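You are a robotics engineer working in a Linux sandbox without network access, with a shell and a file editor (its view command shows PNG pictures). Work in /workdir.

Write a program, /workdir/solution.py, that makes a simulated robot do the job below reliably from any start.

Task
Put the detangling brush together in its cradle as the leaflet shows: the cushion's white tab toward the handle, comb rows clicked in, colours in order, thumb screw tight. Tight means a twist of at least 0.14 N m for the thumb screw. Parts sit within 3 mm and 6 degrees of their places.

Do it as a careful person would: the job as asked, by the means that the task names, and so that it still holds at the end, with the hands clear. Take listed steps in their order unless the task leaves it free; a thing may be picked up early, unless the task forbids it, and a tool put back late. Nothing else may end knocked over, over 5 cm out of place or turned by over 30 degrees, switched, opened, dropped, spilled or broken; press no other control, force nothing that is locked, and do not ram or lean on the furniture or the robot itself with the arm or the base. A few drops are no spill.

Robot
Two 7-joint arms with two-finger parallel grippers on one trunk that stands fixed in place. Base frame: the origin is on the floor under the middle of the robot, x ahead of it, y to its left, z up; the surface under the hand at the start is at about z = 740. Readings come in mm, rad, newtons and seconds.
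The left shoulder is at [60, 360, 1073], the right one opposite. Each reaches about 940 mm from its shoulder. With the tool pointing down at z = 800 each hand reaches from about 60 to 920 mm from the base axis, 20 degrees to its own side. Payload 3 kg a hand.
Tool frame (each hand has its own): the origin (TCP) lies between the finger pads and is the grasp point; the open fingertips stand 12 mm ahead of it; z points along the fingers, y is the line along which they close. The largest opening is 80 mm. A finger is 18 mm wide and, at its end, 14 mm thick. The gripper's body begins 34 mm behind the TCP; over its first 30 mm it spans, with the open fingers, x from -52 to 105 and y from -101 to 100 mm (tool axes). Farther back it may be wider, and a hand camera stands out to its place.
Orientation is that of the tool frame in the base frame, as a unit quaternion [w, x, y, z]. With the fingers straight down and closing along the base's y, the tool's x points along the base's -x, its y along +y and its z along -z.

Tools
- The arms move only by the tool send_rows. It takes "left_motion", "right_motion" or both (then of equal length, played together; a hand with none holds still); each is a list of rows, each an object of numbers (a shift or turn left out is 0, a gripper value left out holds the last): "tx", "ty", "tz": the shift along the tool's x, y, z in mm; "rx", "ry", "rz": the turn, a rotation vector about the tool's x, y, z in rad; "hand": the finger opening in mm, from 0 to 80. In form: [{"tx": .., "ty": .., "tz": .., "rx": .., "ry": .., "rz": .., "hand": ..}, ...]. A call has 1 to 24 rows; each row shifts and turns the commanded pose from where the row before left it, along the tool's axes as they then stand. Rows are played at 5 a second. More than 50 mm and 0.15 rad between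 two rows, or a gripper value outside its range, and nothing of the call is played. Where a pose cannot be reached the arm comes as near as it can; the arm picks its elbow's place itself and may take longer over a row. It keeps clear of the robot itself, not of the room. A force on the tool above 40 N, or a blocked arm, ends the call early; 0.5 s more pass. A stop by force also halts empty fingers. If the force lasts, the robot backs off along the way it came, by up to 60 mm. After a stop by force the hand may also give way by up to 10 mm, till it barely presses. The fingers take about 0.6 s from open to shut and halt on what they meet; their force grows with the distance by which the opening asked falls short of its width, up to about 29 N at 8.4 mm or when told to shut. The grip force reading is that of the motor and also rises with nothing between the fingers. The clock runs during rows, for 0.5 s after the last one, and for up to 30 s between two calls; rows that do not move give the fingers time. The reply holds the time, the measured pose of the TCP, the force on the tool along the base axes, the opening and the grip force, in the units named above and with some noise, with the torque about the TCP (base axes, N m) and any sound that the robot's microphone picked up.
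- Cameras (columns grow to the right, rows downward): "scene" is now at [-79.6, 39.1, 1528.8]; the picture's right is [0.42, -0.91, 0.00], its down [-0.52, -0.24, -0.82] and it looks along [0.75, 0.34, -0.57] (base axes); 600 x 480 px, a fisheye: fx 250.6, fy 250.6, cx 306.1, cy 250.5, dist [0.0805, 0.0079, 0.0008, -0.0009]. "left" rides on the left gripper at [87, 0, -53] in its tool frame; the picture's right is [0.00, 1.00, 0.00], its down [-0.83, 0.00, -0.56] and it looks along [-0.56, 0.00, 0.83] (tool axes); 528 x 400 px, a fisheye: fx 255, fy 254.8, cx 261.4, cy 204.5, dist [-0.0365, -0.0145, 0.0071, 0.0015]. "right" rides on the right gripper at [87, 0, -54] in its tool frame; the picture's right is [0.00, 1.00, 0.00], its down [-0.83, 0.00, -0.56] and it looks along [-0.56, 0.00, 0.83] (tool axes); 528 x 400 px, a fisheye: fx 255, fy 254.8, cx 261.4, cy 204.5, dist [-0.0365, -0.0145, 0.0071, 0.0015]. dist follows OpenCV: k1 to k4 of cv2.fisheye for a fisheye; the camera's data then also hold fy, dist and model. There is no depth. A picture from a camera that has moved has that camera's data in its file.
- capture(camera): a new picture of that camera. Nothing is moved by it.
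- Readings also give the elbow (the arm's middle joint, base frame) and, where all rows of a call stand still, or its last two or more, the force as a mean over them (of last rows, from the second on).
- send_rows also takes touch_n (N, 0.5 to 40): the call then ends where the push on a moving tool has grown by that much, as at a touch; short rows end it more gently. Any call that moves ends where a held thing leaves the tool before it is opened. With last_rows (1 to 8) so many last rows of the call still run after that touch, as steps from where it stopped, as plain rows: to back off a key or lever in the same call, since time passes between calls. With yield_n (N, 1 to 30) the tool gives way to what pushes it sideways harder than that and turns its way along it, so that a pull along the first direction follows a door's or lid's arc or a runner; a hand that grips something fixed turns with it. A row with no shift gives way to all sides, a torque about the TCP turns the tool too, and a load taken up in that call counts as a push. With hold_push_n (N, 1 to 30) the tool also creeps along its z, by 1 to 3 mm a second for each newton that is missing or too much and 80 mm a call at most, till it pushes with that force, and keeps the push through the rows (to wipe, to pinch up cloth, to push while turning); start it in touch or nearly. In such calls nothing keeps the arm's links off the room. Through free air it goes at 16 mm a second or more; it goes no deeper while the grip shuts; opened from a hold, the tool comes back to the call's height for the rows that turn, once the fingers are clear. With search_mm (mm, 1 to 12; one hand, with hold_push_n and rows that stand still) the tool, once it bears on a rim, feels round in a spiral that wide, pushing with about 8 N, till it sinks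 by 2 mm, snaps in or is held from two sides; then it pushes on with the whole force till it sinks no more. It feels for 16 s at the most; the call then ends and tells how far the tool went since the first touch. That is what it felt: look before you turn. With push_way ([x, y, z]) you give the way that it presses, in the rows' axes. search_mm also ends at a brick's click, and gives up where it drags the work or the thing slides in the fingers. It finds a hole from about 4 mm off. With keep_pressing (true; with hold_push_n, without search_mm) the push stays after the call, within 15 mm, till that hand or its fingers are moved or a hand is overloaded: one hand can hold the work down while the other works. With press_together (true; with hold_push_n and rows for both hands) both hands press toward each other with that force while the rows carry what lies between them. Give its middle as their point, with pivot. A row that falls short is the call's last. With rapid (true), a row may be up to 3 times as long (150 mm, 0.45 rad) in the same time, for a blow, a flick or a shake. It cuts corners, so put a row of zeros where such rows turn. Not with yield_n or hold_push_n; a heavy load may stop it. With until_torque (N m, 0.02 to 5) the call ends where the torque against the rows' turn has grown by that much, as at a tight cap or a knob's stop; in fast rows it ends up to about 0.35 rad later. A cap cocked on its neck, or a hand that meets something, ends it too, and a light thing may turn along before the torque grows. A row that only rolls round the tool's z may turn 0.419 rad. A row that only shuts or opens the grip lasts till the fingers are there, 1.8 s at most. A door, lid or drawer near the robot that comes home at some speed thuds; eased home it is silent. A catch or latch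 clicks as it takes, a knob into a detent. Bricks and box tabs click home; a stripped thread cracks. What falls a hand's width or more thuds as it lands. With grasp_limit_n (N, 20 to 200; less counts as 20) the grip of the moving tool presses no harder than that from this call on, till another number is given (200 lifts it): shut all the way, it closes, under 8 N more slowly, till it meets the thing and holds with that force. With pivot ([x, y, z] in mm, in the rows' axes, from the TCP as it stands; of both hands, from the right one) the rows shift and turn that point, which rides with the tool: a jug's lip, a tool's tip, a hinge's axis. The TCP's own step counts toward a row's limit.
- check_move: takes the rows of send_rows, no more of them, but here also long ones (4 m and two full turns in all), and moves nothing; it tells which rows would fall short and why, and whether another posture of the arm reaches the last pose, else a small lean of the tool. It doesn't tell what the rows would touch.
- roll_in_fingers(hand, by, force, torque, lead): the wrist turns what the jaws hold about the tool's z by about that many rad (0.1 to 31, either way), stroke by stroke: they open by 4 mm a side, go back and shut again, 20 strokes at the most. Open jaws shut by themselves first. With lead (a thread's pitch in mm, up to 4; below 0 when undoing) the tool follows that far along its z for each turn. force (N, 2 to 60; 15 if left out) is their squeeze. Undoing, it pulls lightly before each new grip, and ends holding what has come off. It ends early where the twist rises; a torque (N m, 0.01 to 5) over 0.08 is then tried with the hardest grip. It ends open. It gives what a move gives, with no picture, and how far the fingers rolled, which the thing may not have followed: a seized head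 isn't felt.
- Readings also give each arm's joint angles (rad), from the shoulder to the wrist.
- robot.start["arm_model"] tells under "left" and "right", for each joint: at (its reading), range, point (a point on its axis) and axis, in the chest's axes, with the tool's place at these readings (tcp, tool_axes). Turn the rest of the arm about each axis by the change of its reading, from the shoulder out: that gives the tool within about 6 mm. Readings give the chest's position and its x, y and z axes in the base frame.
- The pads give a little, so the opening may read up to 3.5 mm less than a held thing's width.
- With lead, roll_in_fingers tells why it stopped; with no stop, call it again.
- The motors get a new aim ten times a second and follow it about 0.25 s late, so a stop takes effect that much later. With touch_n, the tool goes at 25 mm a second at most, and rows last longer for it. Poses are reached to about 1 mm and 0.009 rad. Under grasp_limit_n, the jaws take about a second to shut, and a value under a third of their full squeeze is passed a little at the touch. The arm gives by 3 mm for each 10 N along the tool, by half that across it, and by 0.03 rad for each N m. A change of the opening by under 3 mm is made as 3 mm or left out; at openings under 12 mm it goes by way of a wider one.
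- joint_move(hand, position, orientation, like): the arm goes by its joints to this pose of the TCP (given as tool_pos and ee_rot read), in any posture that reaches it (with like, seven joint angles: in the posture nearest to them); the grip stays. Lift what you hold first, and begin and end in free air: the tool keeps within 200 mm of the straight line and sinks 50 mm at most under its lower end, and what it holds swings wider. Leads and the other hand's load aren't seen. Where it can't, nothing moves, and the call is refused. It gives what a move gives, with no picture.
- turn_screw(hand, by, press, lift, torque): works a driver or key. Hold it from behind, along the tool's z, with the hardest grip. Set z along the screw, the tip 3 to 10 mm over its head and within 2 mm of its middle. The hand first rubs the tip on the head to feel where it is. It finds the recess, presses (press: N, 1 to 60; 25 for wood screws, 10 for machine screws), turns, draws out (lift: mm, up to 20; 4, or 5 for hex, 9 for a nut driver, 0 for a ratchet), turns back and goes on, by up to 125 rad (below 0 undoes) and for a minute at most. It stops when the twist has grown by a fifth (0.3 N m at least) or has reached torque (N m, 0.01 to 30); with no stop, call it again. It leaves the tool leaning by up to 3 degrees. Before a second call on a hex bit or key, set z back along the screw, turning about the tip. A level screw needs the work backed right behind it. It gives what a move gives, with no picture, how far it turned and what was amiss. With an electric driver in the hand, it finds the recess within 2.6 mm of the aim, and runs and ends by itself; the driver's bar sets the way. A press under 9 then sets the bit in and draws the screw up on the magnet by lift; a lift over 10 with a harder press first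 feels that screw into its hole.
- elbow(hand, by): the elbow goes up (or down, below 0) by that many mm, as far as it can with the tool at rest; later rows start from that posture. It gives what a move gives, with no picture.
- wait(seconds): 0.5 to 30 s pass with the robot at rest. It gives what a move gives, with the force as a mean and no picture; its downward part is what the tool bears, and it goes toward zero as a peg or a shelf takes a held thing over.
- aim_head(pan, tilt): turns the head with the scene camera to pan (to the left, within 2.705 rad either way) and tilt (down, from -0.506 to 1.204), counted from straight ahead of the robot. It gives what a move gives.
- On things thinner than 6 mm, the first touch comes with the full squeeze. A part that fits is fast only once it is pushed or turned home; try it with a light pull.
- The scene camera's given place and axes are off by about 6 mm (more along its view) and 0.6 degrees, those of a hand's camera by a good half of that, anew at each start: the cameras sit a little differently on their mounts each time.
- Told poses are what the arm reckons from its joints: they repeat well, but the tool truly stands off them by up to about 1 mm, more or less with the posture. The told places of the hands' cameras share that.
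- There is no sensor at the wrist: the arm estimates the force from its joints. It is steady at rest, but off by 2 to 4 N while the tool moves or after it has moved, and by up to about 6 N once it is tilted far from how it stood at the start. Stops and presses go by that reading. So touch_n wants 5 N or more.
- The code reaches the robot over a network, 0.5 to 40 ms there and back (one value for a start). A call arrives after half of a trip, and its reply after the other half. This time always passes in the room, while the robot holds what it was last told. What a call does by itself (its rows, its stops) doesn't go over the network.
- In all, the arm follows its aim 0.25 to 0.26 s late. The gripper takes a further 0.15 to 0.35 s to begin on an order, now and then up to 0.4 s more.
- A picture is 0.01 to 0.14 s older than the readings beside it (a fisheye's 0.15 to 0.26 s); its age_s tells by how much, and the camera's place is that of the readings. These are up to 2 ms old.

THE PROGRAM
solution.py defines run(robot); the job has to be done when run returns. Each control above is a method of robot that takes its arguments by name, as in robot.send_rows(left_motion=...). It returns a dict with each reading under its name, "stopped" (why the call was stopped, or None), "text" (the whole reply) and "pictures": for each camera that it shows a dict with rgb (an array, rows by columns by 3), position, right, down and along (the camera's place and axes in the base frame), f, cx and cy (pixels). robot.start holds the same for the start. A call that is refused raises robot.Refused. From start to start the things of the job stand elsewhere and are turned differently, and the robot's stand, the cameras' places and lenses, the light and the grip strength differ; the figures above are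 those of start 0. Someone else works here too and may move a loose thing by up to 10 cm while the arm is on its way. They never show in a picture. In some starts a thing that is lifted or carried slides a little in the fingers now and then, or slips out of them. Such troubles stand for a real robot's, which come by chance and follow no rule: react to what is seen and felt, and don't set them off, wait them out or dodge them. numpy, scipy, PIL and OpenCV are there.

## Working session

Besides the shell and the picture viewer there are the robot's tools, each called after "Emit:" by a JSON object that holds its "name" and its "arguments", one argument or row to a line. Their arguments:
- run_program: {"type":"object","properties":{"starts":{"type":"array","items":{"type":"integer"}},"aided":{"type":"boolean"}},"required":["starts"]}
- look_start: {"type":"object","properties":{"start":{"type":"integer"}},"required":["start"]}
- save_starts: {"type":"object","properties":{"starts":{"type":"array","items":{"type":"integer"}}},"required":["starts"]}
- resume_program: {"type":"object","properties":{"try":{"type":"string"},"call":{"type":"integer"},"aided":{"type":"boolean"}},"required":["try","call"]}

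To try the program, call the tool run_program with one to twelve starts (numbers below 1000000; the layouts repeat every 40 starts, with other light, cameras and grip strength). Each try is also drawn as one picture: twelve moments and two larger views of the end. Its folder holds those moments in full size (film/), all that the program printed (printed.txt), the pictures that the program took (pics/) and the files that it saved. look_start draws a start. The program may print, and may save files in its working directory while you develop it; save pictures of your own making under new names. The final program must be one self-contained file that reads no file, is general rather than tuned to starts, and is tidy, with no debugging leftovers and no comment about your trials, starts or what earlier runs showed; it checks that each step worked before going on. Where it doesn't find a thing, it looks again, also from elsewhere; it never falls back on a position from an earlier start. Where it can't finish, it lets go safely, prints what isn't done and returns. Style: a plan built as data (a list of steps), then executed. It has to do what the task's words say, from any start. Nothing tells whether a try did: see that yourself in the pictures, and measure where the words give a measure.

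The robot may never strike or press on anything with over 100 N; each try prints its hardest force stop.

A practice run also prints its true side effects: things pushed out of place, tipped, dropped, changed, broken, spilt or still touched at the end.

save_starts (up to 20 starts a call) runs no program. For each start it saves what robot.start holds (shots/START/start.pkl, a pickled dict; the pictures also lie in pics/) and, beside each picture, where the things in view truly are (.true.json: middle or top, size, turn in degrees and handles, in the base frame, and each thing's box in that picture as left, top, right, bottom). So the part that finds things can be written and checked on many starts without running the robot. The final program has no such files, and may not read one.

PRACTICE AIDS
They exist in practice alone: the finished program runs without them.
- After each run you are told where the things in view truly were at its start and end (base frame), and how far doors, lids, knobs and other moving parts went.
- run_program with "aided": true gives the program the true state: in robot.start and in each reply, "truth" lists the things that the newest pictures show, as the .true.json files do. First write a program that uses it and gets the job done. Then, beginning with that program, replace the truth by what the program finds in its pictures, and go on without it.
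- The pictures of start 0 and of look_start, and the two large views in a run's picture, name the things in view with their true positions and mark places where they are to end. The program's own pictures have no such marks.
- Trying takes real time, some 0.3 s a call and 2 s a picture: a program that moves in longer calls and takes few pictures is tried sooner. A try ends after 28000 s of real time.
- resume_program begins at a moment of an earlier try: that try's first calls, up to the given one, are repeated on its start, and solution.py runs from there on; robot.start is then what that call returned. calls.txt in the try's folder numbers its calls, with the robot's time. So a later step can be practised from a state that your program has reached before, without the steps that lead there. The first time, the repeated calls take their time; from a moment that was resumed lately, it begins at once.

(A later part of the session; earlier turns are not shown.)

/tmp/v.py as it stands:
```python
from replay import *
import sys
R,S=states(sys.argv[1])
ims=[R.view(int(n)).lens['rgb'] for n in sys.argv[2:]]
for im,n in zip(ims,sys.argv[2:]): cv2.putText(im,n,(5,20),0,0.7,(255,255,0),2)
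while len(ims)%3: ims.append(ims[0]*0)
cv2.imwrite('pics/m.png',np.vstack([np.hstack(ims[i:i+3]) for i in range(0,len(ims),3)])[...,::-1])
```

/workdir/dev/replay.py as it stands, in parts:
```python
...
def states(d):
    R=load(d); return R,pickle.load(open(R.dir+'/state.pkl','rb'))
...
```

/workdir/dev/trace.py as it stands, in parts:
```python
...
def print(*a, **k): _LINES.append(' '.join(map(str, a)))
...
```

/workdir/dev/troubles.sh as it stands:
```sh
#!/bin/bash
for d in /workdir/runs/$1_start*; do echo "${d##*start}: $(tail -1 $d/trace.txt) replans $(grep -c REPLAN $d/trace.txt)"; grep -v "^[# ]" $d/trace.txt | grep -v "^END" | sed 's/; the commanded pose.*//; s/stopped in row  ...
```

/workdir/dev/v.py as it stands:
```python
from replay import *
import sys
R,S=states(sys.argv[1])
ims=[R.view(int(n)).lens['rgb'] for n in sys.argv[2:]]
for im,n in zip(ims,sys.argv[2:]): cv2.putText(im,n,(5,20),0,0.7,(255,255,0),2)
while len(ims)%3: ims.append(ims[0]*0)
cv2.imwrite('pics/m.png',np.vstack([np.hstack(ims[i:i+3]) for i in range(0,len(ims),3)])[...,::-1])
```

Emit:
{"name": "run_program", "arguments": {
  "starts": [73,75,76,77,78,79,41,42,43,45,46,47],
  "aided": true
}}

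```text
start 73: the program ran to its end; ended at 1161 s after 595 calls; force stops 0; side effects: none; picture: runs/023_start73/film.png
truly, at the start (base frame, mm): brush cushion middle [509.0, -102.0, 746.0], turned 59.0 degrees; brush frame middle [803.0, 11.0, 744.0], turned 105.0 degrees; red comb row middle [567.0, 1.0, 744.0], turned 57.0 degrees; orange comb row middle [657.0, -385.0, 744.0], turned 19.0 degrees; yellow comb row middle [819.0, -199.0, 744.0], turned 178.0 degrees; green comb row middle [712.0, 40.0, 744.0], turned -122.0 degrees; blue comb row middle [740.0, -373.0, 744.0], turned -64.0 degrees; thumb screw middle [712.0, -313.0, 751.0], turned -108.0 degrees; thumb nut middle [616.0, -472.0, 747.0], turned -90.0 degrees; thumb nut middle [676.0, -472.0, 747.0], turned -90.0 degrees; hair towel middle [752.0, 239.0, 761.0], its own corners [[828.0, 315.0, 743.0], [760.0, 258.0, 743.0], [613.0, 293.0, 778.0], [716.0, 117.0, 746.0]], 28% lying open; mill stand middle [681.0, -602.0, 810.0], turned -90.0 degrees; brush back middle [641.0, -188.0, 755.0], turned -90.0 degrees; crank middle [773.0, -463.0, 759.0], turned -5.0 degrees; bridge bar middle [796.0, -602.0, 745.0], turned -87.0 degrees; coarse sieve middle [616.0, -752.0, 753.0], turned -90.0 degrees
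truly, at the end (base frame, mm): brush cushion middle [641.0, -133.0, 763.0], turned -90.0 degrees; brush frame middle [641.0, -143.0, 766.0], turned -90.0 degrees; red comb row middle [641.0, -99.0, 777.0], turned -90.0 degrees; orange comb row middle [641.0, -115.0, 777.0], turned -89.0 degrees; yellow comb row middle [641.0, -131.0, 777.0], turned -90.0 degrees; green comb row middle [641.0, -147.0, 777.0], turned -90.0 degrees; blue comb row middle [641.0, -163.0, 777.0], turned -90.0 degrees; thumb screw middle [641.0, -195.0, 769.0], turned -78.0 degrees; thumb nut middle [616.0, -472.0, 747.0], turned -90.0 degrees; thumb nut middle [676.0, -472.0, 747.0], turned -90.0 degrees
TIGHT 0 troubles

start 75: the program ran to its end; ended at 1149 s after 588 calls; force stops 0; side effects: none; picture: runs/023_start75/film.png
truly, at the start (base frame, mm): brush cushion middle [613.0, 184.0, 746.0], turned 87.0 degrees; brush frame middle [795.0, 170.0, 744.0], turned -145.0 degrees; red comb row middle [838.0, -164.0, 744.0], turned -124.0 degrees; orange comb row middle [837.0, -84.0, 744.0], turned -57.0 degrees; yellow comb row middle [687.0, 205.0, 744.0], turned 112.0 degrees; green comb row middle [802.0, 4.0, 745.0], turned -5.0 degrees; blue comb row middle [540.0, 116.0, 744.0], turned 50.0 degrees; thumb screw middle [622.0, -199.0, 751.0], turned 0.0 degrees; brush back middle [641.0, -38.0, 755.0], turned -90.0 degrees; thumb nut middle [616.0, -322.0, 747.0], turned -90.0 degrees; thumb nut middle [676.0, -322.0, 747.0], turned -90.0 degrees; crank middle [773.0, -313.0, 759.0], turned -5.0 degrees; hair towel middle [751.0, 389.0, 761.0], its own corners [[828.0, 465.0, 743.0], [760.0, 408.0, 743.0], [613.0, 443.0, 778.0], [716.0, 267.0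, 746.0]], 28% lying open
truly, at the end (base frame, mm): brush cushion middle [640.0, 15.0, 763.0], turned -90.0 degrees; brush frame middle [640.0, 4.0, 766.0], turned -90.0 degrees; red comb row middle [640.0, 49.0, 777.0], turned -90.0 degrees; orange comb row middle [640.0, 33.0, 777.0], turned -90.0 degrees; yellow comb row middle [640.0, 17.0, 777.0], turned -90.0 degrees; green comb row middle [640.0, 1.0, 777.0], turned -90.0 degrees; blue comb row middle [640.0, -15.0, 777.0], turned -89.0 degrees; thumb screw middle [641.0, -46.0, 769.0], turned -122.0 degrees; thumb nut middle [616.0, -322.0, 747.0], turned -90.0 degrees; coarse sieve middle [616.0, -602.0, 753.0], turned -90.0 degrees; mill stand middle [681.0, -452.0, 810.0], turned -90.0 degrees
TIGHT 0 troubles

start 76: the program ran to its end; ended at 1246 s after 618 calls; force stops 0; side effects: none; picture: runs/023_start76/film.png
truly, at the start (base frame, mm): brush cushion middle [441.0, 215.0, 746.0], turned -86.0 degrees; brush frame middle [729.0, 225.0, 744.0], turned 0.0 degrees; red comb row middle [708.0, 159.0, 744.0], turned 83.0 degrees; orange comb row middle [573.0, 225.0, 744.0], turned 173.0 degrees; yellow comb row middle [790.0, -160.0, 744.0], turned -166.0 degrees; green comb row middle [634.0, 226.0, 744.0], turned -132.0 degrees; blue comb row middle [778.0, 111.0, 744.0], turned -73.0 degrees; thumb screw middle [693.0, 25.0, 755.0], turned 71.0 degrees; thumb nut middle [626.0, -272.0, 747.0], turned -90.0 degrees; thumb nut middle [566.0, -272.0, 747.0], turned -90.0 degrees; crank middle [723.0, -264.0, 759.0], turned -5.0 degrees; hair towel middle [702.0, 439.0, 761.0], its own corners [[778.0, 515.0, 743.0], [710.0, 458.0, 743.0], [563.0, 493.0,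 778.0], [666.0, 316.0, 746.0]], 28% lying open; brush back middle [591.0, 12.0, 755.0], turned -90.0 degrees; mill stand middle [631.0, -402.0, 810.0], turned -90.0 degrees; bridge bar middle [746.0, -402.0, 745.0], turned -87.0 degrees
truly, at the end (base frame, mm): brush cushion middle [591.0, 67.0, 763.0], turned -90.0 degrees; brush frame middle [591.0, 57.0, 766.0], turned -90.0 degrees; red comb row middle [591.0, 101.0, 777.0], turned -89.0 degrees; orange comb row middle [591.0, 85.0, 777.0], turned -90.0 degrees; yellow comb row middle [591.0, 69.0, 777.0], turned -90.0 degrees; green comb row middle [591.0, 53.0, 777.0], turned -90.0 degrees; blue comb row middle [591.0, 37.0, 777.0], turned -90.0 degrees; thumb screw middle [591.0, 4.0, 769.0], turned -106.0 degrees; coarse sieve middle [566.0, -552.0, 753.0], turned -90.0 degrees; mill stand middle [631.0, -402.0, 810.0], turned -90.0 degrees; thumb nut middle [566.0, -272.0, 747.0], turned -90.0 degrees; fine sieve middle [656.0, -552.0, 753.0], turned -90.0 degrees; thumb nut middle [626.0, -272.0, 747.0], turned -90.0 degrees
TIGHT 0 troubles

start 77: the program ran to its end; ended at 1101 s after 479 calls; force stops 0; side effects: none; picture: runs/023_start77/film.png
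truly, at the start (base frame, mm): brush cushion middle [631.0, 69.0, 746.0], turned -52.0 degrees; brush frame middle [755.0, 78.0, 744.0], turned 122.0 degrees; red comb row middle [405.0, 78.0, 744.0], turned 135.0 degrees; orange comb row middle [782.0, -102.0, 744.0], turned 24.0 degrees; yellow comb row middle [725.0, -236.0, 744.0], turned -132.0 degrees; green comb row middle [644.0, -296.0, 744.0], turned 60.0 degrees; blue comb row middle [753.0, -312.0, 744.0], turned -154.0 degrees; thumb screw middle [747.0, -176.0, 751.0], turned 171.0 degrees; hair towel middle [702.0, 289.0, 761.0], its own corners [[778.0, 365.0, 743.0], [710.0, 308.0, 743.0], [563.0, 343.0, 778.0], [666.0, 167.0, 746.0]], 28% lying open; thumb nut middle [626.0, -422.0, 747.0], turned -90.0 degrees; thumb nut middle [566.0, -422.0, 747.0], turned -90.0 degrees; crank middle [723.0, -413.0, 759.0], turned -5.0 degrees; brush back middle [591.0, -138.0, 755.0], turned -90.0 degrees; mill stand middle [631.0, -552.0, 810.0], turned -90.0 degrees; mini blender base middle [739.0, 497.0, 782.0], turned -90.0 degrees; leaflet middle [933.0, -82.0, 873.0], turned -90.0 degrees
truly, at the end (base frame, mm): brush cushion middle [590.0, -85.0, 763.0], turned -90.0 degrees; brush frame middle [755.0, 78.0, 744.0], turned 122.0 degrees; red comb row middle [590.0, -51.0, 777.0], turned -90.0 degrees; orange comb row middle [590.0, -67.0, 777.0], turned -89.0 degrees; yellow comb row middle [590.0, -83.0, 777.0], turned -90.0 degrees; green comb row middle [590.0, -99.0, 777.0], turned -90.0 degrees; blue comb row middle [753.0, -312.0, 744.0], turned -154.0 degrees; thumb screw middle [747.0, -176.0, 751.0], turned 171.0 degrees; thumb nut middle [566.0, -422.0, 747.0], turned -90.0 degrees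; thumb nut middle [626.0, -422.0, 747.0], turned -90.0 degrees; mill stand middle [631.0, -552.0, 810.0], turned -90.0 degrees
FAILED 8 troubles

start 78: the program ran to its end; ended at 1182 s after 593 calls; force stops 0; side effects: none; picture: runs/023_start78/film.png
truly, at the start (base frame, mm): brush cushion middle [585.0, 131.0, 746.0], turned 130.0 degrees; brush frame middle [716.0, 155.0, 744.0], turned 1.0 degrees; red comb row middle [752.0, -131.0, 745.0], turned -15.0 degrees; orange comb row middle [588.0, -243.0, 744.0], turned 49.0 degrees; yellow comb row middle [770.0, 53.0, 744.0], turned -9.0 degrees; green comb row middle [463.0, 48.0, 744.0], turned -164.0 degrees; blue comb row middle [808.0, 120.0, 744.0], turned -10.0 degrees; thumb screw middle [763.0, -200.0, 751.0], turned 140.0 degrees; brush back middle [591.0, -88.0, 755.0], turned -90.0 degrees; thumb nut middle [566.0, -372.0, 747.0], turned -90.0 degrees; thumb nut middle [626.0, -372.0, 747.0], turned -90.0 degrees; hair towel middle [702.0, 339.0, 761.0], its own corners [[778.0, 415.0, 743.0], [710.0, 358.0, 743.0], [563.0, 393.0, 778.0], [666.0, 216.0, 746.0]], 28% lying open; crank middle [723.0, -364.0, 759.0], turned -5.0 degrees; mill stand middle [631.0, -502.0, 810.0], turned -90.0 degrees; mini blender base middle [739.0, 547.0, 782.0], turned -90.0 degrees
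truly, at the end (base frame, mm): brush cushion middle [591.0, -34.0, 763.0], turned -90.0 degrees; brush frame middle [592.0, -44.0, 766.0], turned -90.0 degrees; red comb row middle [591.0, 0.0, 777.0], turned -90.0 degrees; orange comb row middle [591.0, -16.0, 777.0], turned -89.0 degrees; yellow comb row middle [591.0, -32.0, 777.0], turned -89.0 degrees; green comb row middle [591.0, -48.0, 777.0], turned -90.0 degrees; blue comb row middle [591.0, -64.0, 777.0], turned -90.0 degrees; thumb screw middle [591.0, -96.0, 769.0], turned -98.0 degrees; thumb nut middle [566.0, -372.0, 747.0], turned -90.0 degrees; mill stand middle [631.0, -502.0, 810.0], turned -90.0 degrees; thumb nut middle [626.0, -372.0, 747.0], turned -90.0 degrees; coarse sieve middle [566.0, -652.0, 753.0], turned -90.0 degrees
TIGHT 0 troubles

start 79: the program ran to its end; ended at 1557 s after 624 calls; force stops 0; side effects: none; picture: runs/023_start79/film.png
truly, at the start (base frame, mm): brush cushion middle [636.0, 184.0, 746.0], turned 88.0 degrees; brush frame middle [772.0, 143.0, 744.0], turned 5.0 degrees; red comb row middle [584.0, -8.0, 747.0], turned 162.0 degrees; orange comb row middle [830.0, -30.0, 744.0], turned 65.0 degrees; yellow comb row middle [778.0, 147.0, 744.0], turned 95.0 degrees; green comb row middle [438.0, 38.0, 744.0], turned -99.0 degrees; blue comb row middle [743.0, 220.0, 744.0], turned 35.0 degrees; thumb screw middle [814.0, -191.0, 751.0], turned -109.0 degrees; thumb nut middle [616.0, -322.0, 747.0], turned -90.0 degrees; thumb nut middle [676.0, -322.0, 747.0], turned -90.0 degrees; brush back middle [641.0, -38.0, 755.0], turned -90.0 degrees; crank middle [773.0, -313.0, 759.0], turned -5.0 degrees; mill stand middle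 [681.0, -452.0, 810.0], turned -90.0 degrees; hair towel middle [751.0, 389.0, 761.0], its own corners [[828.0, 465.0, 743.0], [760.0, 408.0, 743.0], [613.0, 443.0, 778.0], [716.0, 267.0, 746.0]], 28% lying open; bridge bar middle [796.0, -452.0, 745.0], turned -87.0 degrees; leaflet middle [972.0, 28.0, 873.0], turned -92.0 degrees
truly, at the end (base frame, mm): brush cushion middle [641.0, 16.0, 763.0], turned -90.0 degrees; brush frame middle [641.0, 6.0, 766.0], turned -91.0 degrees; red comb row middle [641.0, 51.0, 777.0], turned -89.0 degrees; orange comb row middle [641.0, 35.0, 777.0], turned -89.0 degrees; yellow comb row middle [641.0, 19.0, 777.0], turned -90.0 degrees; green comb row middle [641.0, 3.0, 777.0], turned -89.0 degrees; blue comb row middle [641.0, -13.0, 777.0], turned -89.0 degrees; thumb screw middle [641.0, -45.0, 769.0], turned -94.0 degrees; thumb nut middle [616.0, -322.0, 747.0], turned -90.0 degrees; coarse sieve middle [616.0, -602.0, 753.0], turned -90.0 degrees; mill stand middle [681.0, -452.0, 810.0], turned -90.0 degrees
TIGHT 1 troubles

start 41: the program ran to its end; ended at 1209 s after 611 calls; force stops 0; side effects: none; picture: runs/023_start41/film.png
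truly, at the start (base frame, mm): brush cushion middle [576.0, -7.0, 746.0], turned -156.0 degrees; brush frame middle [798.0, 57.0, 744.0], turned 168.0 degrees; red comb row middle [721.0, -270.0, 745.0], turned -82.0 degrees; orange comb row middle [840.0, -385.0, 744.0], turned -100.0 degrees; yellow comb row middle [683.0, -11.0, 744.0], turned -141.0 degrees; green comb row middle [682.0, 66.0, 744.0], turned 122.0 degrees; blue comb row middle [604.0, -346.0, 744.0], turned -91.0 degrees; thumb screw middle [712.0, -117.0, 754.0], turned -157.0 degrees; hair towel middle [752.0, 239.0, 761.0], its own corners [[828.0, 315.0, 743.0], [760.0, 258.0, 743.0], [613.0, 293.0, 778.0], [716.0, 117.0, 746.0]], 28% lying open; thumb nut middle [616.0, -472.0, 747.0], turned -90.0 degrees; thumb nut middle [676.0, -472.0, 747.0], turned -90.0 degrees; mill stand middle [681.0, -602.0, 810.0], turned -90.0 degrees; brush back middle [641.0, -188.0, 755.0], turned -90.0 degrees; crank middle [773.0, -463.0, 759.0], turned -5.0 degrees; mini blender base middle [789.0, 447.0, 782.0], turned -90.0 degrees; bridge bar middle [796.0, -602.0, 745.0], turned -87.0 degrees
truly, at the end (base frame, mm): brush cushion middle [641.0, -134.0, 763.0], turned -90.0 degrees; brush frame middle [641.0, -144.0, 766.0], turned -89.0 degrees; red comb row middle [640.0, -100.0, 777.0], turned -89.0 degrees; orange comb row middle [640.0, -116.0, 777.0], turned -89.0 degrees; yellow comb row middle [641.0, -132.0, 777.0], turned -90.0 degrees; green comb row middle [641.0, -148.0, 777.0], turned -90.0 degrees; blue comb row middle [641.0, -164.0, 777.0], turned -89.0 degrees; thumb screw middle [641.0, -196.0, 769.0], turned -99.0 degrees; thumb nut middle [616.0, -472.0, 747.0], turned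 -90.0 degrees; thumb nut middle [676.0, -472.0, 747.0], turned -90.0 degrees
TIGHT 0 troubles

start 42: the program ran to its end; ended at 1293 s after 638 calls; force stops 0; side effects: none; picture: runs/023_start42/film.png
truly, at the start (base frame, mm): brush cushion middle [471.0, 32.0, 746.0], turned 148.0 degrees; brush frame middle [647.0, 121.0, 744.0], turned -9.0 degrees; red comb row middle [587.0, -254.0, 744.0], turned 30.0 degrees; orange comb row middle [741.0, -251.0, 744.0], turned -175.0 degrees; yellow comb row middle [773.0, 148.0, 744.0], turned -171.0 degrees; green comb row middle [629.0, 127.0, 747.0], turned -147.0 degrees; blue comb row middle [659.0, -151.0, 744.0], turned -163.0 degrees; thumb screw middle [783.0, 1.0, 751.0], turned -97.0 degrees; hair towel middle [702.0, 339.0, 761.0], its own corners [[778.0, 415.0, 743.0], [710.0, 358.0, 743.0], [563.0, 393.0, 778.0], [666.0, 216.0, 746.0]], 28% lying open; thumb nut middle [566.0, -372.0, 747.0], turned -90.0 degrees; thumb nut middle [626.0, -372.0, 747.0], turned -90.0 degrees; crank middle [723.0, -364.0, 759.0], turned -5.0 degrees; mill stand middle [631.0, -502.0, 810.0], turned -90.0 degrees; brush back middle [591.0, -88.0, 755.0], turned -90.0 degrees; mini blender base middle [739.0, 547.0, 782.0], turned -90.0 degrees; bridge bar middle [746.0, -502.0, 745.0], turned -87.0 degrees
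truly, at the end (base frame, mm): brush cushion middle [591.0, -33.0, 763.0], turned -90.0 degrees; brush frame middle [591.0, -43.0, 766.0], turned -90.0 degrees; red comb row middle [591.0, 1.0, 777.0], turned -90.0 degrees; orange comb row middle [591.0, -15.0, 777.0], turned -90.0 degrees; yellow comb row middle [591.0, -31.0, 777.0], turned -90.0 degrees; green comb row middle [591.0, -47.0, 777.0], turned -91.0 degrees; blue comb row middle [591.0, -63.0, 777.0], turned -91.0 degrees; thumb screw middle [591.0, -95.0, 769.0], turned -94.0 degrees; thumb nut middle [566.0, -372.0, 747.0], turned -90.0 degrees; mill stand middle [631.0, -502.0, 810.0], turned -90.0 degrees; thumb nut middle [626.0, -372.0, 747.0], turned -90.0 degrees; coarse sieve middle [566.0, -652.0, 753.0], turned -90.0 degrees
TIGHT 2 troubles

start 43: the program ran to its end; ended at 1175 s after 605 calls; force stops 0; side effects: none; picture: runs/023_start43/film.png
truly, at the start (base frame, mm): brush cushion middle [671.0, 39.0, 746.0], turned 80.0 degrees; brush frame middle [785.0, 58.0, 744.0], turned 10.0 degrees; red comb row middle [823.0, -224.0, 744.0], turned 123.0 degrees; orange comb row middle [715.0, -323.0, 744.0], turned 87.0 degrees; yellow comb row middle [520.0, 64.0, 744.0], turned 76.0 degrees; green comb row middle [590.0, 90.0, 744.0], turned 129.0 degrees; blue comb row middle [499.0, -30.0, 744.0], turned 104.0 degrees; thumb screw middle [770.0, -144.0, 755.0], turned -102.0 degrees; thumb nut middle [616.0, -422.0, 747.0], turned -90.0 degrees; brush back middle [641.0, -138.0, 755.0], turned -90.0 degrees; thumb nut middle [676.0, -422.0, 747.0], turned -90.0 degrees; hair towel middle [752.0, 289.0, 761.0], its own corners [[828.0, 365.0,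 743.0], [760.0, 308.0, 743.0], [613.0, 343.0, 778.0], [716.0, 167.0, 746.0]], 28% lying open; crank middle [773.0, -413.0, 759.0], turned -5.0 degrees; mill stand middle [681.0, -552.0, 810.0], turned -90.0 degrees
truly, at the end (base frame, mm): brush cushion middle [640.0, -83.0, 763.0], turned -90.0 degrees; brush frame middle [641.0, -93.0, 766.0], turned -90.0 degrees; red comb row middle [640.0, -49.0, 777.0], turned -89.0 degrees; orange comb row middle [640.0, -65.0, 777.0], turned -89.0 degrees; yellow comb row middle [640.0, -81.0, 777.0], turned -90.0 degrees; green comb row middle [640.0, -97.0, 777.0], turned -90.0 degrees; blue comb row middle [640.0, -113.0, 777.0], turned -89.0 degrees; thumb screw middle [641.0, -145.0, 769.0], turned -97.0 degrees; thumb nut middle [616.0, -422.0, 747.0], turned -90.0 degrees; thumb nut middle [676.0, -422.0, 747.0], turned -90.0 degrees
TIGHT 0 troubles

start 45: the program ran to its end; ended at 469 s after 204 calls; force stops 0; side effects: none; picture: runs/023_start45/film.png
truly, at the start (base frame, mm): brush cushion middle [404.0, 174.0, 746.0], turned -143.0 degrees; brush frame middle [678.0, 206.0, 744.0], turned -1.0 degrees; red comb row middle [692.0, -199.0, 744.0], turned 35.0 degrees; orange comb row middle [644.0, 32.0, 748.0], turned -15.0 degrees; yellow comb row middle [740.0, 153.0, 744.0], turned 59.0 degrees; green comb row middle [751.0, -24.0, 747.0], turned 0.0 degrees; blue comb row middle [701.0, 275.0, 744.0], turned 158.0 degrees; thumb screw middle [690.0, -71.0, 751.0], turned -170.0 degrees; hair towel middle [701.0, 439.0, 761.0], its own corners [[778.0, 515.0, 743.0], [710.0, 458.0, 743.0], [563.0, 493.0, 778.0], [666.0, 317.0, 746.0]], 28% lying open; thumb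 nut middle [566.0, -272.0, 747.0], turned -90.0 degrees; thumb nut middle [626.0, -272.0, 747.0], turned -90.0 degrees; crank middle [723.0, -263.0, 759.0], turned -5.0 degrees; brush back middle [591.0, 12.0, 755.0], turned -90.0 degrees; mill stand middle [631.0, -402.0, 810.0], turned -90.0 degrees; bridge bar middle [746.0, -402.0, 745.0], turned -87.0 degrees
truly, at the end (base frame, mm): brush cushion middle [507.0, 67.0, 746.0], turned -94.0 degrees; brush frame middle [678.0, 206.0, 744.0], turned -1.0 degrees; red comb row middle [692.0, -199.0, 744.0], turned 35.0 degrees; orange comb row middle [644.0, 32.0, 748.0], turned -15.0 degrees; yellow comb row middle [740.0, 153.0, 744.0], turned 59.0 degrees; green comb row middle [751.0, -24.0, 747.0], turned 0.0 degrees; blue comb row middle [701.0, 275.0, 744.0], turned 158.0 degrees; thumb screw middle [690.0, -71.0, 751.0], turned -170.0 degrees; coarse sieve middle [566.0, -552.0, 753.0], turned -90.0 degrees; mill stand middle [631.0, -402.0, 810.0], turned -90.0 degrees; thumb nut middle [566.0, -272.0, 747.0], turned -90.0 degrees; fine sieve middle [656.0, -552.0, 753.0], turned -90.0 degrees; thumb nut middle [626.0, -272.0, 747.0], turned -90.0 degrees
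FAILED 7 troubles

start 46: the program ran to its end; ended at 1194 s after 605 calls; force stops 0; side effects: none; picture: runs/023_start46/film.png
truly, at the start (base frame, mm): brush cushion middle [539.0, 93.0, 746.0], turned 2.0 degrees; brush frame middle [783.0, 93.0, 744.0], turned -2.0 degrees; red comb row middle [849.0, -317.0, 744.0], turned -101.0 degrees; orange comb row middle [657.0, -364.0, 744.0], turned 104.0 degrees; yellow comb row middle [659.0, 65.0, 744.0], turned -102.0 degrees; green comb row middle [562.0, -101.0, 744.0], turned 162.0 degrees; blue comb row middle [721.0, -27.0, 745.0], turned 173.0 degrees; thumb screw middle [731.0, -172.0, 751.0], turned -105.0 degrees; hair towel middle [752.0, 289.0, 761.0], its own corners [[828.0, 365.0, 743.0], [760.0, 308.0, 743.0], [613.0, 343.0, 778.0], [716.0, 166.0, 746.0]], 28% lying open; brush back middle [641.0, -138.0, 755.0], turned -90.0 degrees; thumb nut middle [616.0, -422.0, 747.0], turned -90.0 degrees; thumb nut middle [676.0, -422.0, 747.0], turned -90.0 degrees; mini blender base middle [789.0, 497.0, 782.0], turned -90.0 degrees; crank middle [773.0, -414.0, 759.0], turned -5.0 degrees
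truly, at the end (base frame, mm): brush cushion middle [641.0, -84.0, 763.0], turned -90.0 degrees; brush frame middle [642.0, -93.0, 766.0], turned -90.0 degrees; red comb row middle [641.0, -49.0, 777.0], turned -90.0 degrees; orange comb row middle [641.0, -65.0, 777.0], turned -89.0 degrees; yellow comb row middle [641.0, -81.0, 777.0], turned -89.0 degrees; green comb row middle [641.0, -97.0, 777.0], turned -89.0 degrees; blue comb row middle [641.0, -113.0, 777.0], turned -89.0 degrees; thumb screw middle [641.0, -146.0, 769.0], turned -161.0 degrees; thumb nut middle [616.0, -422.0, 747.0], turned -90.0 degrees; thumb nut middle [676.0, -422.0, 747.0], turned -90.0 degrees
TIGHT 1 troubles

start 47: the program ran to its end; ended at 1241 s after 630 calls; force stops 0; side effects: none; picture: runs/023_start47/film.png
truly, at the start (base frame, mm): brush cushion middle [701.0, 177.0, 746.0], turned 1.0 degrees; brush frame middle [723.0, 104.0, 744.0], turned 2.0 degrees; red comb row middle [581.0, 148.0, 744.0], turned 49.0 degrees; orange comb row middle [796.0, 176.0, 744.0], turned -28.0 degrees; yellow comb row middle [785.0, 51.0, 744.0], turned -133.0 degrees; green comb row middle [506.0, 7.0, 744.0], turned -134.0 degrees; blue comb row middle [744.0, -208.0, 744.0], turned -34.0 degrees; thumb screw middle [810.0, -58.0, 751.0], turned -176.0 degrees; hair towel middle [701.0, 339.0, 761.0], its own corners [[778.0, 415.0, 743.0], [710.0, 358.0, 743.0], [563.0, 393.0, 778.0], [666.0, 217.0, 746.0]], 28% lying open; brush back middle [591.0, -88.0, 755.0], turned -90.0 degrees; thumb nut middle [566.0, -372.0, 747.0], turned -90.0 degrees; thumb nut middle [626.0, -372.0, 747.0], turned -90.0 degrees; crank middle [723.0, -363.0, 759.0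], turned -5.0 degrees; mini blender base middle [739.0, 547.0, 782.0], turned -90.0 degrees; mill stand middle [631.0, -502.0, 810.0], turned -90.0 degrees; leaflet middle [933.0, -32.0, 873.0], turned -90.0 degrees
truly, at the end (base frame, mm): brush cushion middle [591.0, -33.0, 763.0], turned -90.0 degrees; brush frame middle [592.0, -44.0, 766.0], turned -90.0 degrees; red comb row middle [591.0, 1.0, 777.0], turned -89.0 degrees; orange comb row middle [591.0, -15.0, 777.0], turned -90.0 degrees; yellow comb row middle [591.0, -31.0, 777.0], turned -89.0 degrees; green comb row middle [591.0, -47.0, 777.0], turned -89.0 degrees; blue comb row middle [591.0, -63.0, 777.0], turned -89.0 degrees; thumb screw middle [591.0, -95.0, 769.0], turned -95.0 degrees; thumb nut middle [566.0, -372.0, 747.0], turned -90.0 degrees; mill stand middle [631.0, -502.0, 810.0], turned -90.0 degrees; thumb nut middle [626.0, -372.0, 747.0], turned -90.0 degrees; coarse sieve middle [566.0, -652.0, 753.0], turned -90.0 degrees
TIGHT 0 troubles
```

```bash
cd /workdir; dev/troubles.sh 023; cat /tmp/obs_some.txt
```

```text
41: END calls 611 t 1209 cpu 145 replans 3
   1 The brush is together and its screw is tight.
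42: END calls 638 t 1293 cpu 148 replans 2
   1 put the cushion in, tab toward the handle: the cushion did not go home
   1 lay the frame on: the frame is not in the fingers as it was taken
   1 The brush is together and its screw is tight.
43: END calls 605 t 1175 cpu 137 replans 3
   1 The brush is together and its screw is tight.
45: END calls 204 t 468 cpu 79 replans 0
   2 put the cushion in, tab toward the handle: the right arm was stopped: the held thing left the tool
   4 put the cushion in, tab toward the handle: the fingers did not close on the cushion as expected
   1 Not done
46: END calls 605 t 1194 cpu 137 replans 2
   1 click the red comb row in: the right arm was stopped: the held thing left the tool
   1 The brush is together and its screw is tight.
47: END calls 630 t 1241 cpu 140 replans 5
   1 The brush is together and its screw is tight.
73: END calls 595 t 1161 cpu 127 replans 1
   1 The brush is together and its screw is tight.
75: END calls 588 t 1149 cpu 119 replans 0
   1 The brush is together and its screw is tight.
76: END calls 618 t 1246 cpu 134 replans 2
   1 The brush is together and its screw is tight.
77: END calls 479 t 1101 cpu 193 replans 1
   1 click the green comb row in: the green row is not in the fingers as it was taken
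   6 click the blue comb row in: there is no room to take the blue row
   1 Not done
78: END calls 593 t 1182 cpu 134 replans 0
   1 The brush is together and its screw is tight.
79: END calls 624 t 1557 cpu 145 replans 2
   1 click the yellow comb row in: the left arm was stopped: the held thing left the tool
   1 The brush is together and its screw is tight.
```

```bash
cd /workdir; pgrep -af obstest; cut -c1-260 runs/023_start45/trace.txt | tail -48
```

```text
   #61 calibrate -> 0.84
      #64 send_rows {'touch_n': 6.0} [591.8, 68.9, 768.9] F [1.0, -0.7, 0.3] op 0.0 ['stopped in row 14 (right hand): TOUCH']
   #65 calibrate -> 0.87
   #65 calibrate -> 0.84
   #65 survey -> table 739.90 back [591.7  68.2 739.9] mounts [array([-0.6,  0.1, -1.8]), array([-2.5,  1.2,  1.4])]
     cushion [404.9 173.9 746.1] r0/0 ov 0.89 sup 0.81 nv3 err [ 0.9 -0.1  0.1] ttilt 0
     red row [ 692.4 -198.7  744. ] r0/0 ov 0.75 sup 0.45 nv3 err [0.4 0.3 0. ] ttilt 90
     orange row [644.3  31.8 748.5] r0/19 ov 0.75 sup 0.55 nv3 err [ 0.3 -0.2  0.5] ttilt 73
     yellow row [739.9 153.6 744. ] r0/0 ov 0.94 sup 0.55 nv3 err [-0.1  0.6  0. ] ttilt 90
     green row [750.8 -24.2 746.8] r0/10 ov 0.89 sup 0.59 nv3 err [-0.2 -0.2 -0.2] ttilt 88
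     blue row [697.5 277.1 744. ] r0/0 ov 0.67 sup 0.35 nv3 err [-3.5  2.1  0. ] ttilt 90
     frame [677.9 206.7 743.9] r0/0 ov 0.78 sup 0.93 nv3 err [-0.1  0.7 -0.1] ttilt 0
     thumb screw [690.3 -70.7 750.3] r0/0 ov 0.66 sup 0.72 nv3 err [ 0.3  0.3 -0.7] ttilt 90
   #74 inspect -> cushion [404.1 173.2 746. ] r0/0 ov 0.96 sup 0.86 nv3 err [ 0.1 -0.8  0. ] ttilt 0
#74 t114 approach fit right w41 m5.0 lean 0 cushion [404.1 173.2 746. ] r0/0 ov 0.96 sup 0.86 nv3 err [ 0.1 -0.8  0. ] ttilt 0
   #84 pick -> op 38.3
      #86 send_rows {} [515.9, 112.5, 808.7] F [-2.0, -2.6, 0.8] op 0.0 ['stopped in row 5 (right hand): the held thing left the tool']
put the cushion in, tab toward the handle: the right arm was stopped: stopped in row 5 (right hand): the held thing left the tool; the commanded pose is now the measured one
#86 t138 lay_back op 0.0 held True
#91 t146 seek cushion
   #95 seek -> cushion [482.2 128.4 746. ] r0/0 ov 0.94 sup 0.93 nv1 err [ 0.2 -0.6  0. ] ttilt 0
   #101 inspect -> cushion [444.3  45.5 746. ] r0/0 ov 0.95 sup 0.95 nv2 err [ 0.3 -0.5  0. ] ttilt 0
#101 t158 approach fit right w41 m5.0 lean 0 cushion [444.3  45.5 746. ] r0/0 ov 0.95 sup 0.95 nv2 err [ 0.3 -0.5  0. ] ttilt 0
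   #113 pick -> op 38.3
      #115 send_rows {} [590.3, 69.4, 817.3] F [-1.7, -2.8, -0.5] op 0.0 ['stopped in row 5 (right hand): the held thing left the tool']
put the cushion in, tab toward the handle: the right arm was stopped: stopped in row 5 (right hand): the held thing left the tool; the commanded pose is now the measured one
#115 t188 lay_back op 0.0 held True
#120 t197 seek cushion
   #124 seek -> cushion [507.8  63.8 746.1] r0/0 ov 0.98 sup 0.15 nv1 err [ 0.8 -3.2  0.1] ttilt 180
   #130 inspect -> cushion [507.2  66.6 751.2] r0/3 ov 0.96 sup 0.38 nv3 err [ 0.2 -0.4  5.2] ttilt 180
#130 t237 approach fit right w41 m5.0 lean 3 cushion [507.2  66.6 751.2] r0/3 ov 0.96 sup 0.38 nv3 err [ 0.2 -0.4  5.2] ttilt 180
put the cushion in, tab toward the handle: the fingers did not close on the cushion as expected
#141 t302 lay_back op 50.5 held False
   #152 inspect -> cushion [507.1  66.6 752. ] r0/2 ov 0.96 sup 0.41 nv2 err [ 0.1 -0.4  6. ] ttilt 180
#152 t323 approach fit left w41 m5.0 lean 2 cushion [507.1  66.6 752. ] r0/2 ov 0.96 sup 0.41 nv2 err [ 0.1 -0.4  6. ] ttilt 180
put the cushion in, tab toward the handle: the fingers did not close on the cushion as expected
#160 t350 lay_back op 50.8 held False
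   #170 inspect -> cushion [507.1  66.5 751.5] r0/3 ov 0.96 sup 0.40 nv2 err [ 0.1 -0.5  5.5] ttilt 180
#170 t370 approach fit right w41 m5.0 lean 3 cushion [507.1  66.5 751.5] r0/3 ov 0.96 sup 0.40 nv2 err [ 0.1 -0.5  5.5] ttilt 180
put the cushion in, tab toward the handle: the fingers did not close on the cushion as expected
#182 t413 lay_back op 50.5 held False
   #192 inspect -> cushion [507.   66.6 751.8] r0/3 ov 0.96 sup 0.38 nv2 err [-0.  -0.4  5.8] ttilt 180
#192 t431 approach fit left w41 m5.0 lean 3 cushion [507.   66.6 751.8] r0/3 ov 0.96 sup 0.38 nv2 err [-0.  -0.4  5.8] ttilt 180
put the cushion in, tab toward the handle: the fingers did not close on the cushion as expected
#200 t461 lay_back op 51.3 held False
Not done: put the cushion in, tab toward the handle; click the red comb row in; click the orange comb row in; click the yellow comb row in; click the green comb row in; click the blue comb row in; lay the frame on; set the thumb screw in its hole; tighten the 
END calls 204 t 468 cpu 79
```

```bash
cd /workdir; grep -n "blue" runs/023_start77/trace.txt | cut -c1-200 | head -12; sed -n '/cushion did not/,+12p' runs/023_start42/trace.txt | cut -c1-220; grep -B8 "cushion did not" runs/023_start42/trace.txt | cut -c1-250;  grep -B5 -A8 "frame is not in" runs/023_start42/trace.txt | cut -c1-250
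```

```text
11:     blue row [ 615.7 -527.2  744.3] r0/0 ov 0.35 sup 0.25 nv3 err [-137.3 -215.2    0.3] ttilt 90
81:   #391 inspect -> blue row LOST true [753.0, -312.0, 744.0]
82:#391 t852 seek blue row
83:   #401 seek -> blue row [ 604.2 -556.   744.3] r0/0 ov 0.64 sup 0.43 nv2 err [-148.8 -244.     0.3] ttilt 90
84:   #409 inspect -> blue row [ 594.8 -592.9  758.6] r2/0 ov 0.55 sup 0.30 nv1 err [-158.2 -280.9   14.6] ttilt 90
85:click the blue comb row in: there is no room to take the blue row
87:   #420 inspect -> blue row [ 638.1 -575.4  744.3] r0/0 ov 0.42 sup 0.10 nv2 err [-114.9 -263.4    0.3] ttilt 90
88:click the blue comb row in: there is no room to take the blue row
90:   #433 inspect -> blue row [ 664.8 -611.6  758.6] r2/0 ov 0.42 sup 0.14 nv3 err [ -88.2 -299.6   14.6] ttilt 90
91:click the blue comb row in: there is no room to take the blue row
93:   #445 inspect -> blue row [ 663.8 -610.8  744.3] r0/0 ov 0.45 sup 0.10 nv3 err [ -89.2 -298.8    0.3] ttilt 90
94:click the blue comb row in: there is no room to take the blue row
put the cushion in, tab toward the handle: the cushion did not go home
#90 t151 lay_back op 38.2 held True
      #94 send_rows {'touch_n': 6.0} [424.1, -160.3, 763.2] F [1.4, 0.4, 1.4] op 38.2 ['stopped in row 12 (right hand): TOUCH']
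#99 t173 approach fit right w41 m5.0 lean 0 cushion [ 421.9 -161.8  746.7] r0/0  err [-1.1  1.2  0.7] ttilt 0
   #108 pick -> op 38.2
   #112 sight: inhand [ 0.87 -1.13  0.54] [-0.2 -0.4  0.1] back [ 0.01 -0.08] seat [0. 0.] home [591.4 -31.8 776.6]
   #116 sight: inhand [-0.19 -0.09 -0.44] [-0.1 -0.1 -0. ] back [-0.1   0.08] seat [0. 0.] home [591.2 -31.5 776.2]
      #119 send_rows {'hold_push_n': 10.0} [592.4, -31.0, 775.8] F [-1.7, -0.7, 9.3] op 38.2 []
   #124 sits -> True cushion [592.4 -34.3 763.6] r0/0  err [ 0.4 -0.3  0.6] ttilt 0
   #130 inspect -> red row [ 588.9 -254.1  744.6] r0/0 ov 0.90 sup 0.75 nv3 err [ 1.9 -0.1  0.6] ttilt 90
#130 t217 approach shift right w36.5 m5.0 lean 0 red row [ 588.9 -254.1  744.6] r0/0 ov 0.90 sup 0.75 nv3 err [ 1.9 -0.1  0.6] ttilt 90
   #133 approach -> REPLAN red row [ 503.3 -235.1  744.6] r0/0 ov 0.96 sup 0.91 nv1 err [1.3 0.9 0.6] ttilt 90
   #139 inspect -> red row [ 503.4 -235.1  744.6] r0/0 ov 0.93 sup 0.82 nv3 err [1.4 0.9 0.6] ttilt 90
     thumb screw [784.7  -0.2 750.9] r0/0 ov 0.55 sup 0.55 nv3 err [ 1.7 -1.2 -0.1] ttilt 90
   #71 inspect -> cushion [471.6  32.5 746.6] r0/0 ov 0.92 sup 0.91 nv3 err [0.6 0.5 0.6] ttilt 0
#71 t108 approach fit right w41 m5.0 lean 0 cushion [471.6  32.5 746.6] r0/0 ov 0.92 sup 0.91 nv3 err [0.6 0.5 0.6] ttilt 0
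   #78 pick -> op 38.2
   #82 sight: inhand [ 0.16  0.33 -0.59] [0.  1.9 0.8] back [ 0.32 -0.02] seat [ 0. -0.] home [592.8 -33.2 775.6]
   #86 sight: inhand [-0.75  0.71 -0.95] [-0.7  1.1  0.1] back [-0.36 -0.01] seat [0. 0.] home [593.4 -32.8 774.6]
      #89 send_rows {'touch_n': 6.0} [592.8, -31.6, 781.2] F [-0.5, -1.0, -0.4] op 38.2 ['stopped in row 9 (right hand): TOUCH']
      #90 send_rows {'hold_push_n': 10.0, 'search_mm': 3} [591.7, -33.7, 778.8] F [0.8, 1.1, -1.5] op 38.2 ['the right tool went since the first touch: [-1.5, -1.2, -2.3]', 'stopped in row 6 (right hand): it sank and bears again, or is held from two 
put the cushion in, tab toward the handle: the cushion did not go home
      #469 send_rows {'touch_n': 6.0} [592.9, -64.3, 785.4] F [1.3, 0.9, 0.8] op 36.0 ['stopped in row 16 (right hand): TOUCH']
      #470 send_rows {'hold_push_n': 24.0} [592.5, -64.0, 783.8] F [-7.0, -5.1, 22.8] op 35.8 ['heard: snap']
   #475 sits -> True blue row [591.5 -62.6 776.7] r1/0  err [ 1.5  0.4 -0.3] ttilt 0
#475 t813 approach fit right w56 m5.0 lean 0 frame [442.5 128.7 744.5] r0/0  err [0.5 0.7 0.5] ttilt 0
   #484 pick -> op 55.2
lay the frame on: the frame is not in the fingers as it was taken
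#489 t832 lay_back op 54.7 held True
      #493 send_rows {'touch_n': 6.0} [421.3, -153.8, 758.6] F [0.3, 0.4, -0.1] op 54.7 ['stopped in row 13 (right hand): TOUCH']
#498 t849 approach fit right w56 m5.0 lean 0 frame [ 421.4 -160.8  744.5] r0/0  err [0.4 1.2 0.5] ttilt 0
   #505 pick -> op 55.0
   #510 sight: inhand [-0.1  -1.54  0.39] [-0.3  0.1  0. ] back [-0.06 -0.87] seat [0. 0.] home [590.7 -37.  776.6]
   #514 sight: inhand [-0.01 -0.06 -0.33] [ 0.2  0.  -0.1] back [-0.14 -0.6 ] seat [0. 0.] home [590.4 -37.6 776.2]
      #516 send_rows {'touch_n': 6.0} [590.9, -37.4, 780.5] F [1.1, -0.2, -0.5] op 55.0 ['stopped in row 11 (right hand): TOUCH']
      #517 send_rows {'hold_push_n': 10.0, 'search_mm': 3} [589.3, -35.6, 776.6] F [0.9, 0.5, 0.7] op 54.9 ['the right tool went since the first touch: [-1.8, 1.7, 0.0]', 'stopped in row 6 (right hand): it sank and bears again, or is held from two si
```

```bash
cd /workdir; ./py -c "
from replay import *
R,S=states('023_start77'); print([(n,S[n]['caller']) for n in S if n<45 or 385<n<410])
R,S=states('023_start45'); print([(n,S[n]['caller']) for n in S if 115<n<140])"; sed -n 1,14p runs/023_start77/trace.txt | cut -c1-200
```

```text
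[(1, 'g'), (2, 'g'), (9, 'overview'), (13, 'overview'), (16, 'circle_brush'), (19, 'circle_brush'), (22, 'circle_brush'), (25, 'circle_brush'), (28, 'circle_brush'), (31, 'circle_brush'), (39, 'overview'), (43, 'overview'), (391, 'look_near'), (396, 'look_near'), (401, 'look_near'), (405, 'look_near'), (409, 'look_near')]
[(124, 'look_near'), (127, 'look_near'), (130, 'look_near'), (136, 'approach')]
   #61 calibrate -> 0.80
      #64 send_rows {'touch_n': 6.0} [591.3, -81.8, 769.2] F [-0.7, 0.0, 0.3] op 0.0 ['stopped in row 14 (right hand): TOUCH']
   #65 calibrate -> 0.82
   #65 calibrate -> 0.79
   #65 survey -> table 740.20 back [590.5 -82.5 740.2] mounts [array([-1.1,  1.5, -1. ]), array([-3.1, -3.9, -7.5])]
     cushion [631.   70.  746.4] r0/0 ov 0.79 sup 0.96 nv3 err [0.  1.  0.4] ttilt 0
     red row [405.2  79.7 744.3] r0/0 ov 0.79 sup 0.54 nv2 err [0.2 1.7 0.3] ttilt 90
     orange row [785.1 -99.1 744.3] r0/0 ov 0.66 sup 0.38 nv3 err [3.1 2.9 0.3] ttilt 90
     yellow row [ 723.8 -236.1  744.3] r0/0 ov 0.74 sup 0.46 nv3 err [-1.2 -0.1  0.3] ttilt 90
     green row [ 643.8 -295.4  744.3] r0/0 ov 0.74 sup 0.39 nv3 err [-0.2  0.6  0.3] ttilt 90
     blue row [ 615.7 -527.2  744.3] r0/0 ov 0.35 sup 0.25 nv3 err [-137.3 -215.2    0.3] ttilt 90
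     frame [754.7  78.5 744.2] r0/0 ov 0.72 sup 0.88 nv3 err [-0.3  0.5  0.2] ttilt 0
     thumb screw [ 760.8 -184.2  750.6] r0/0 ov 0.50 sup 0.33 nv3 err [13.8 -8.2 -0.4] ttilt 90
   #75 inspect -> cushion [630.9  70.1 746.3] r0/0 ov 0.90 sup 0.94 nv3 err [-0.1  1.1  0.3] ttilt 0
```

```bash
cd /workdir; ./py dev/v.py 023_start77 2 39 43 391 401 409; cp pics/m.png pics/m1.png; ./py dev/v.py 023_start45 124 127 130
```

```text
(no output)
```

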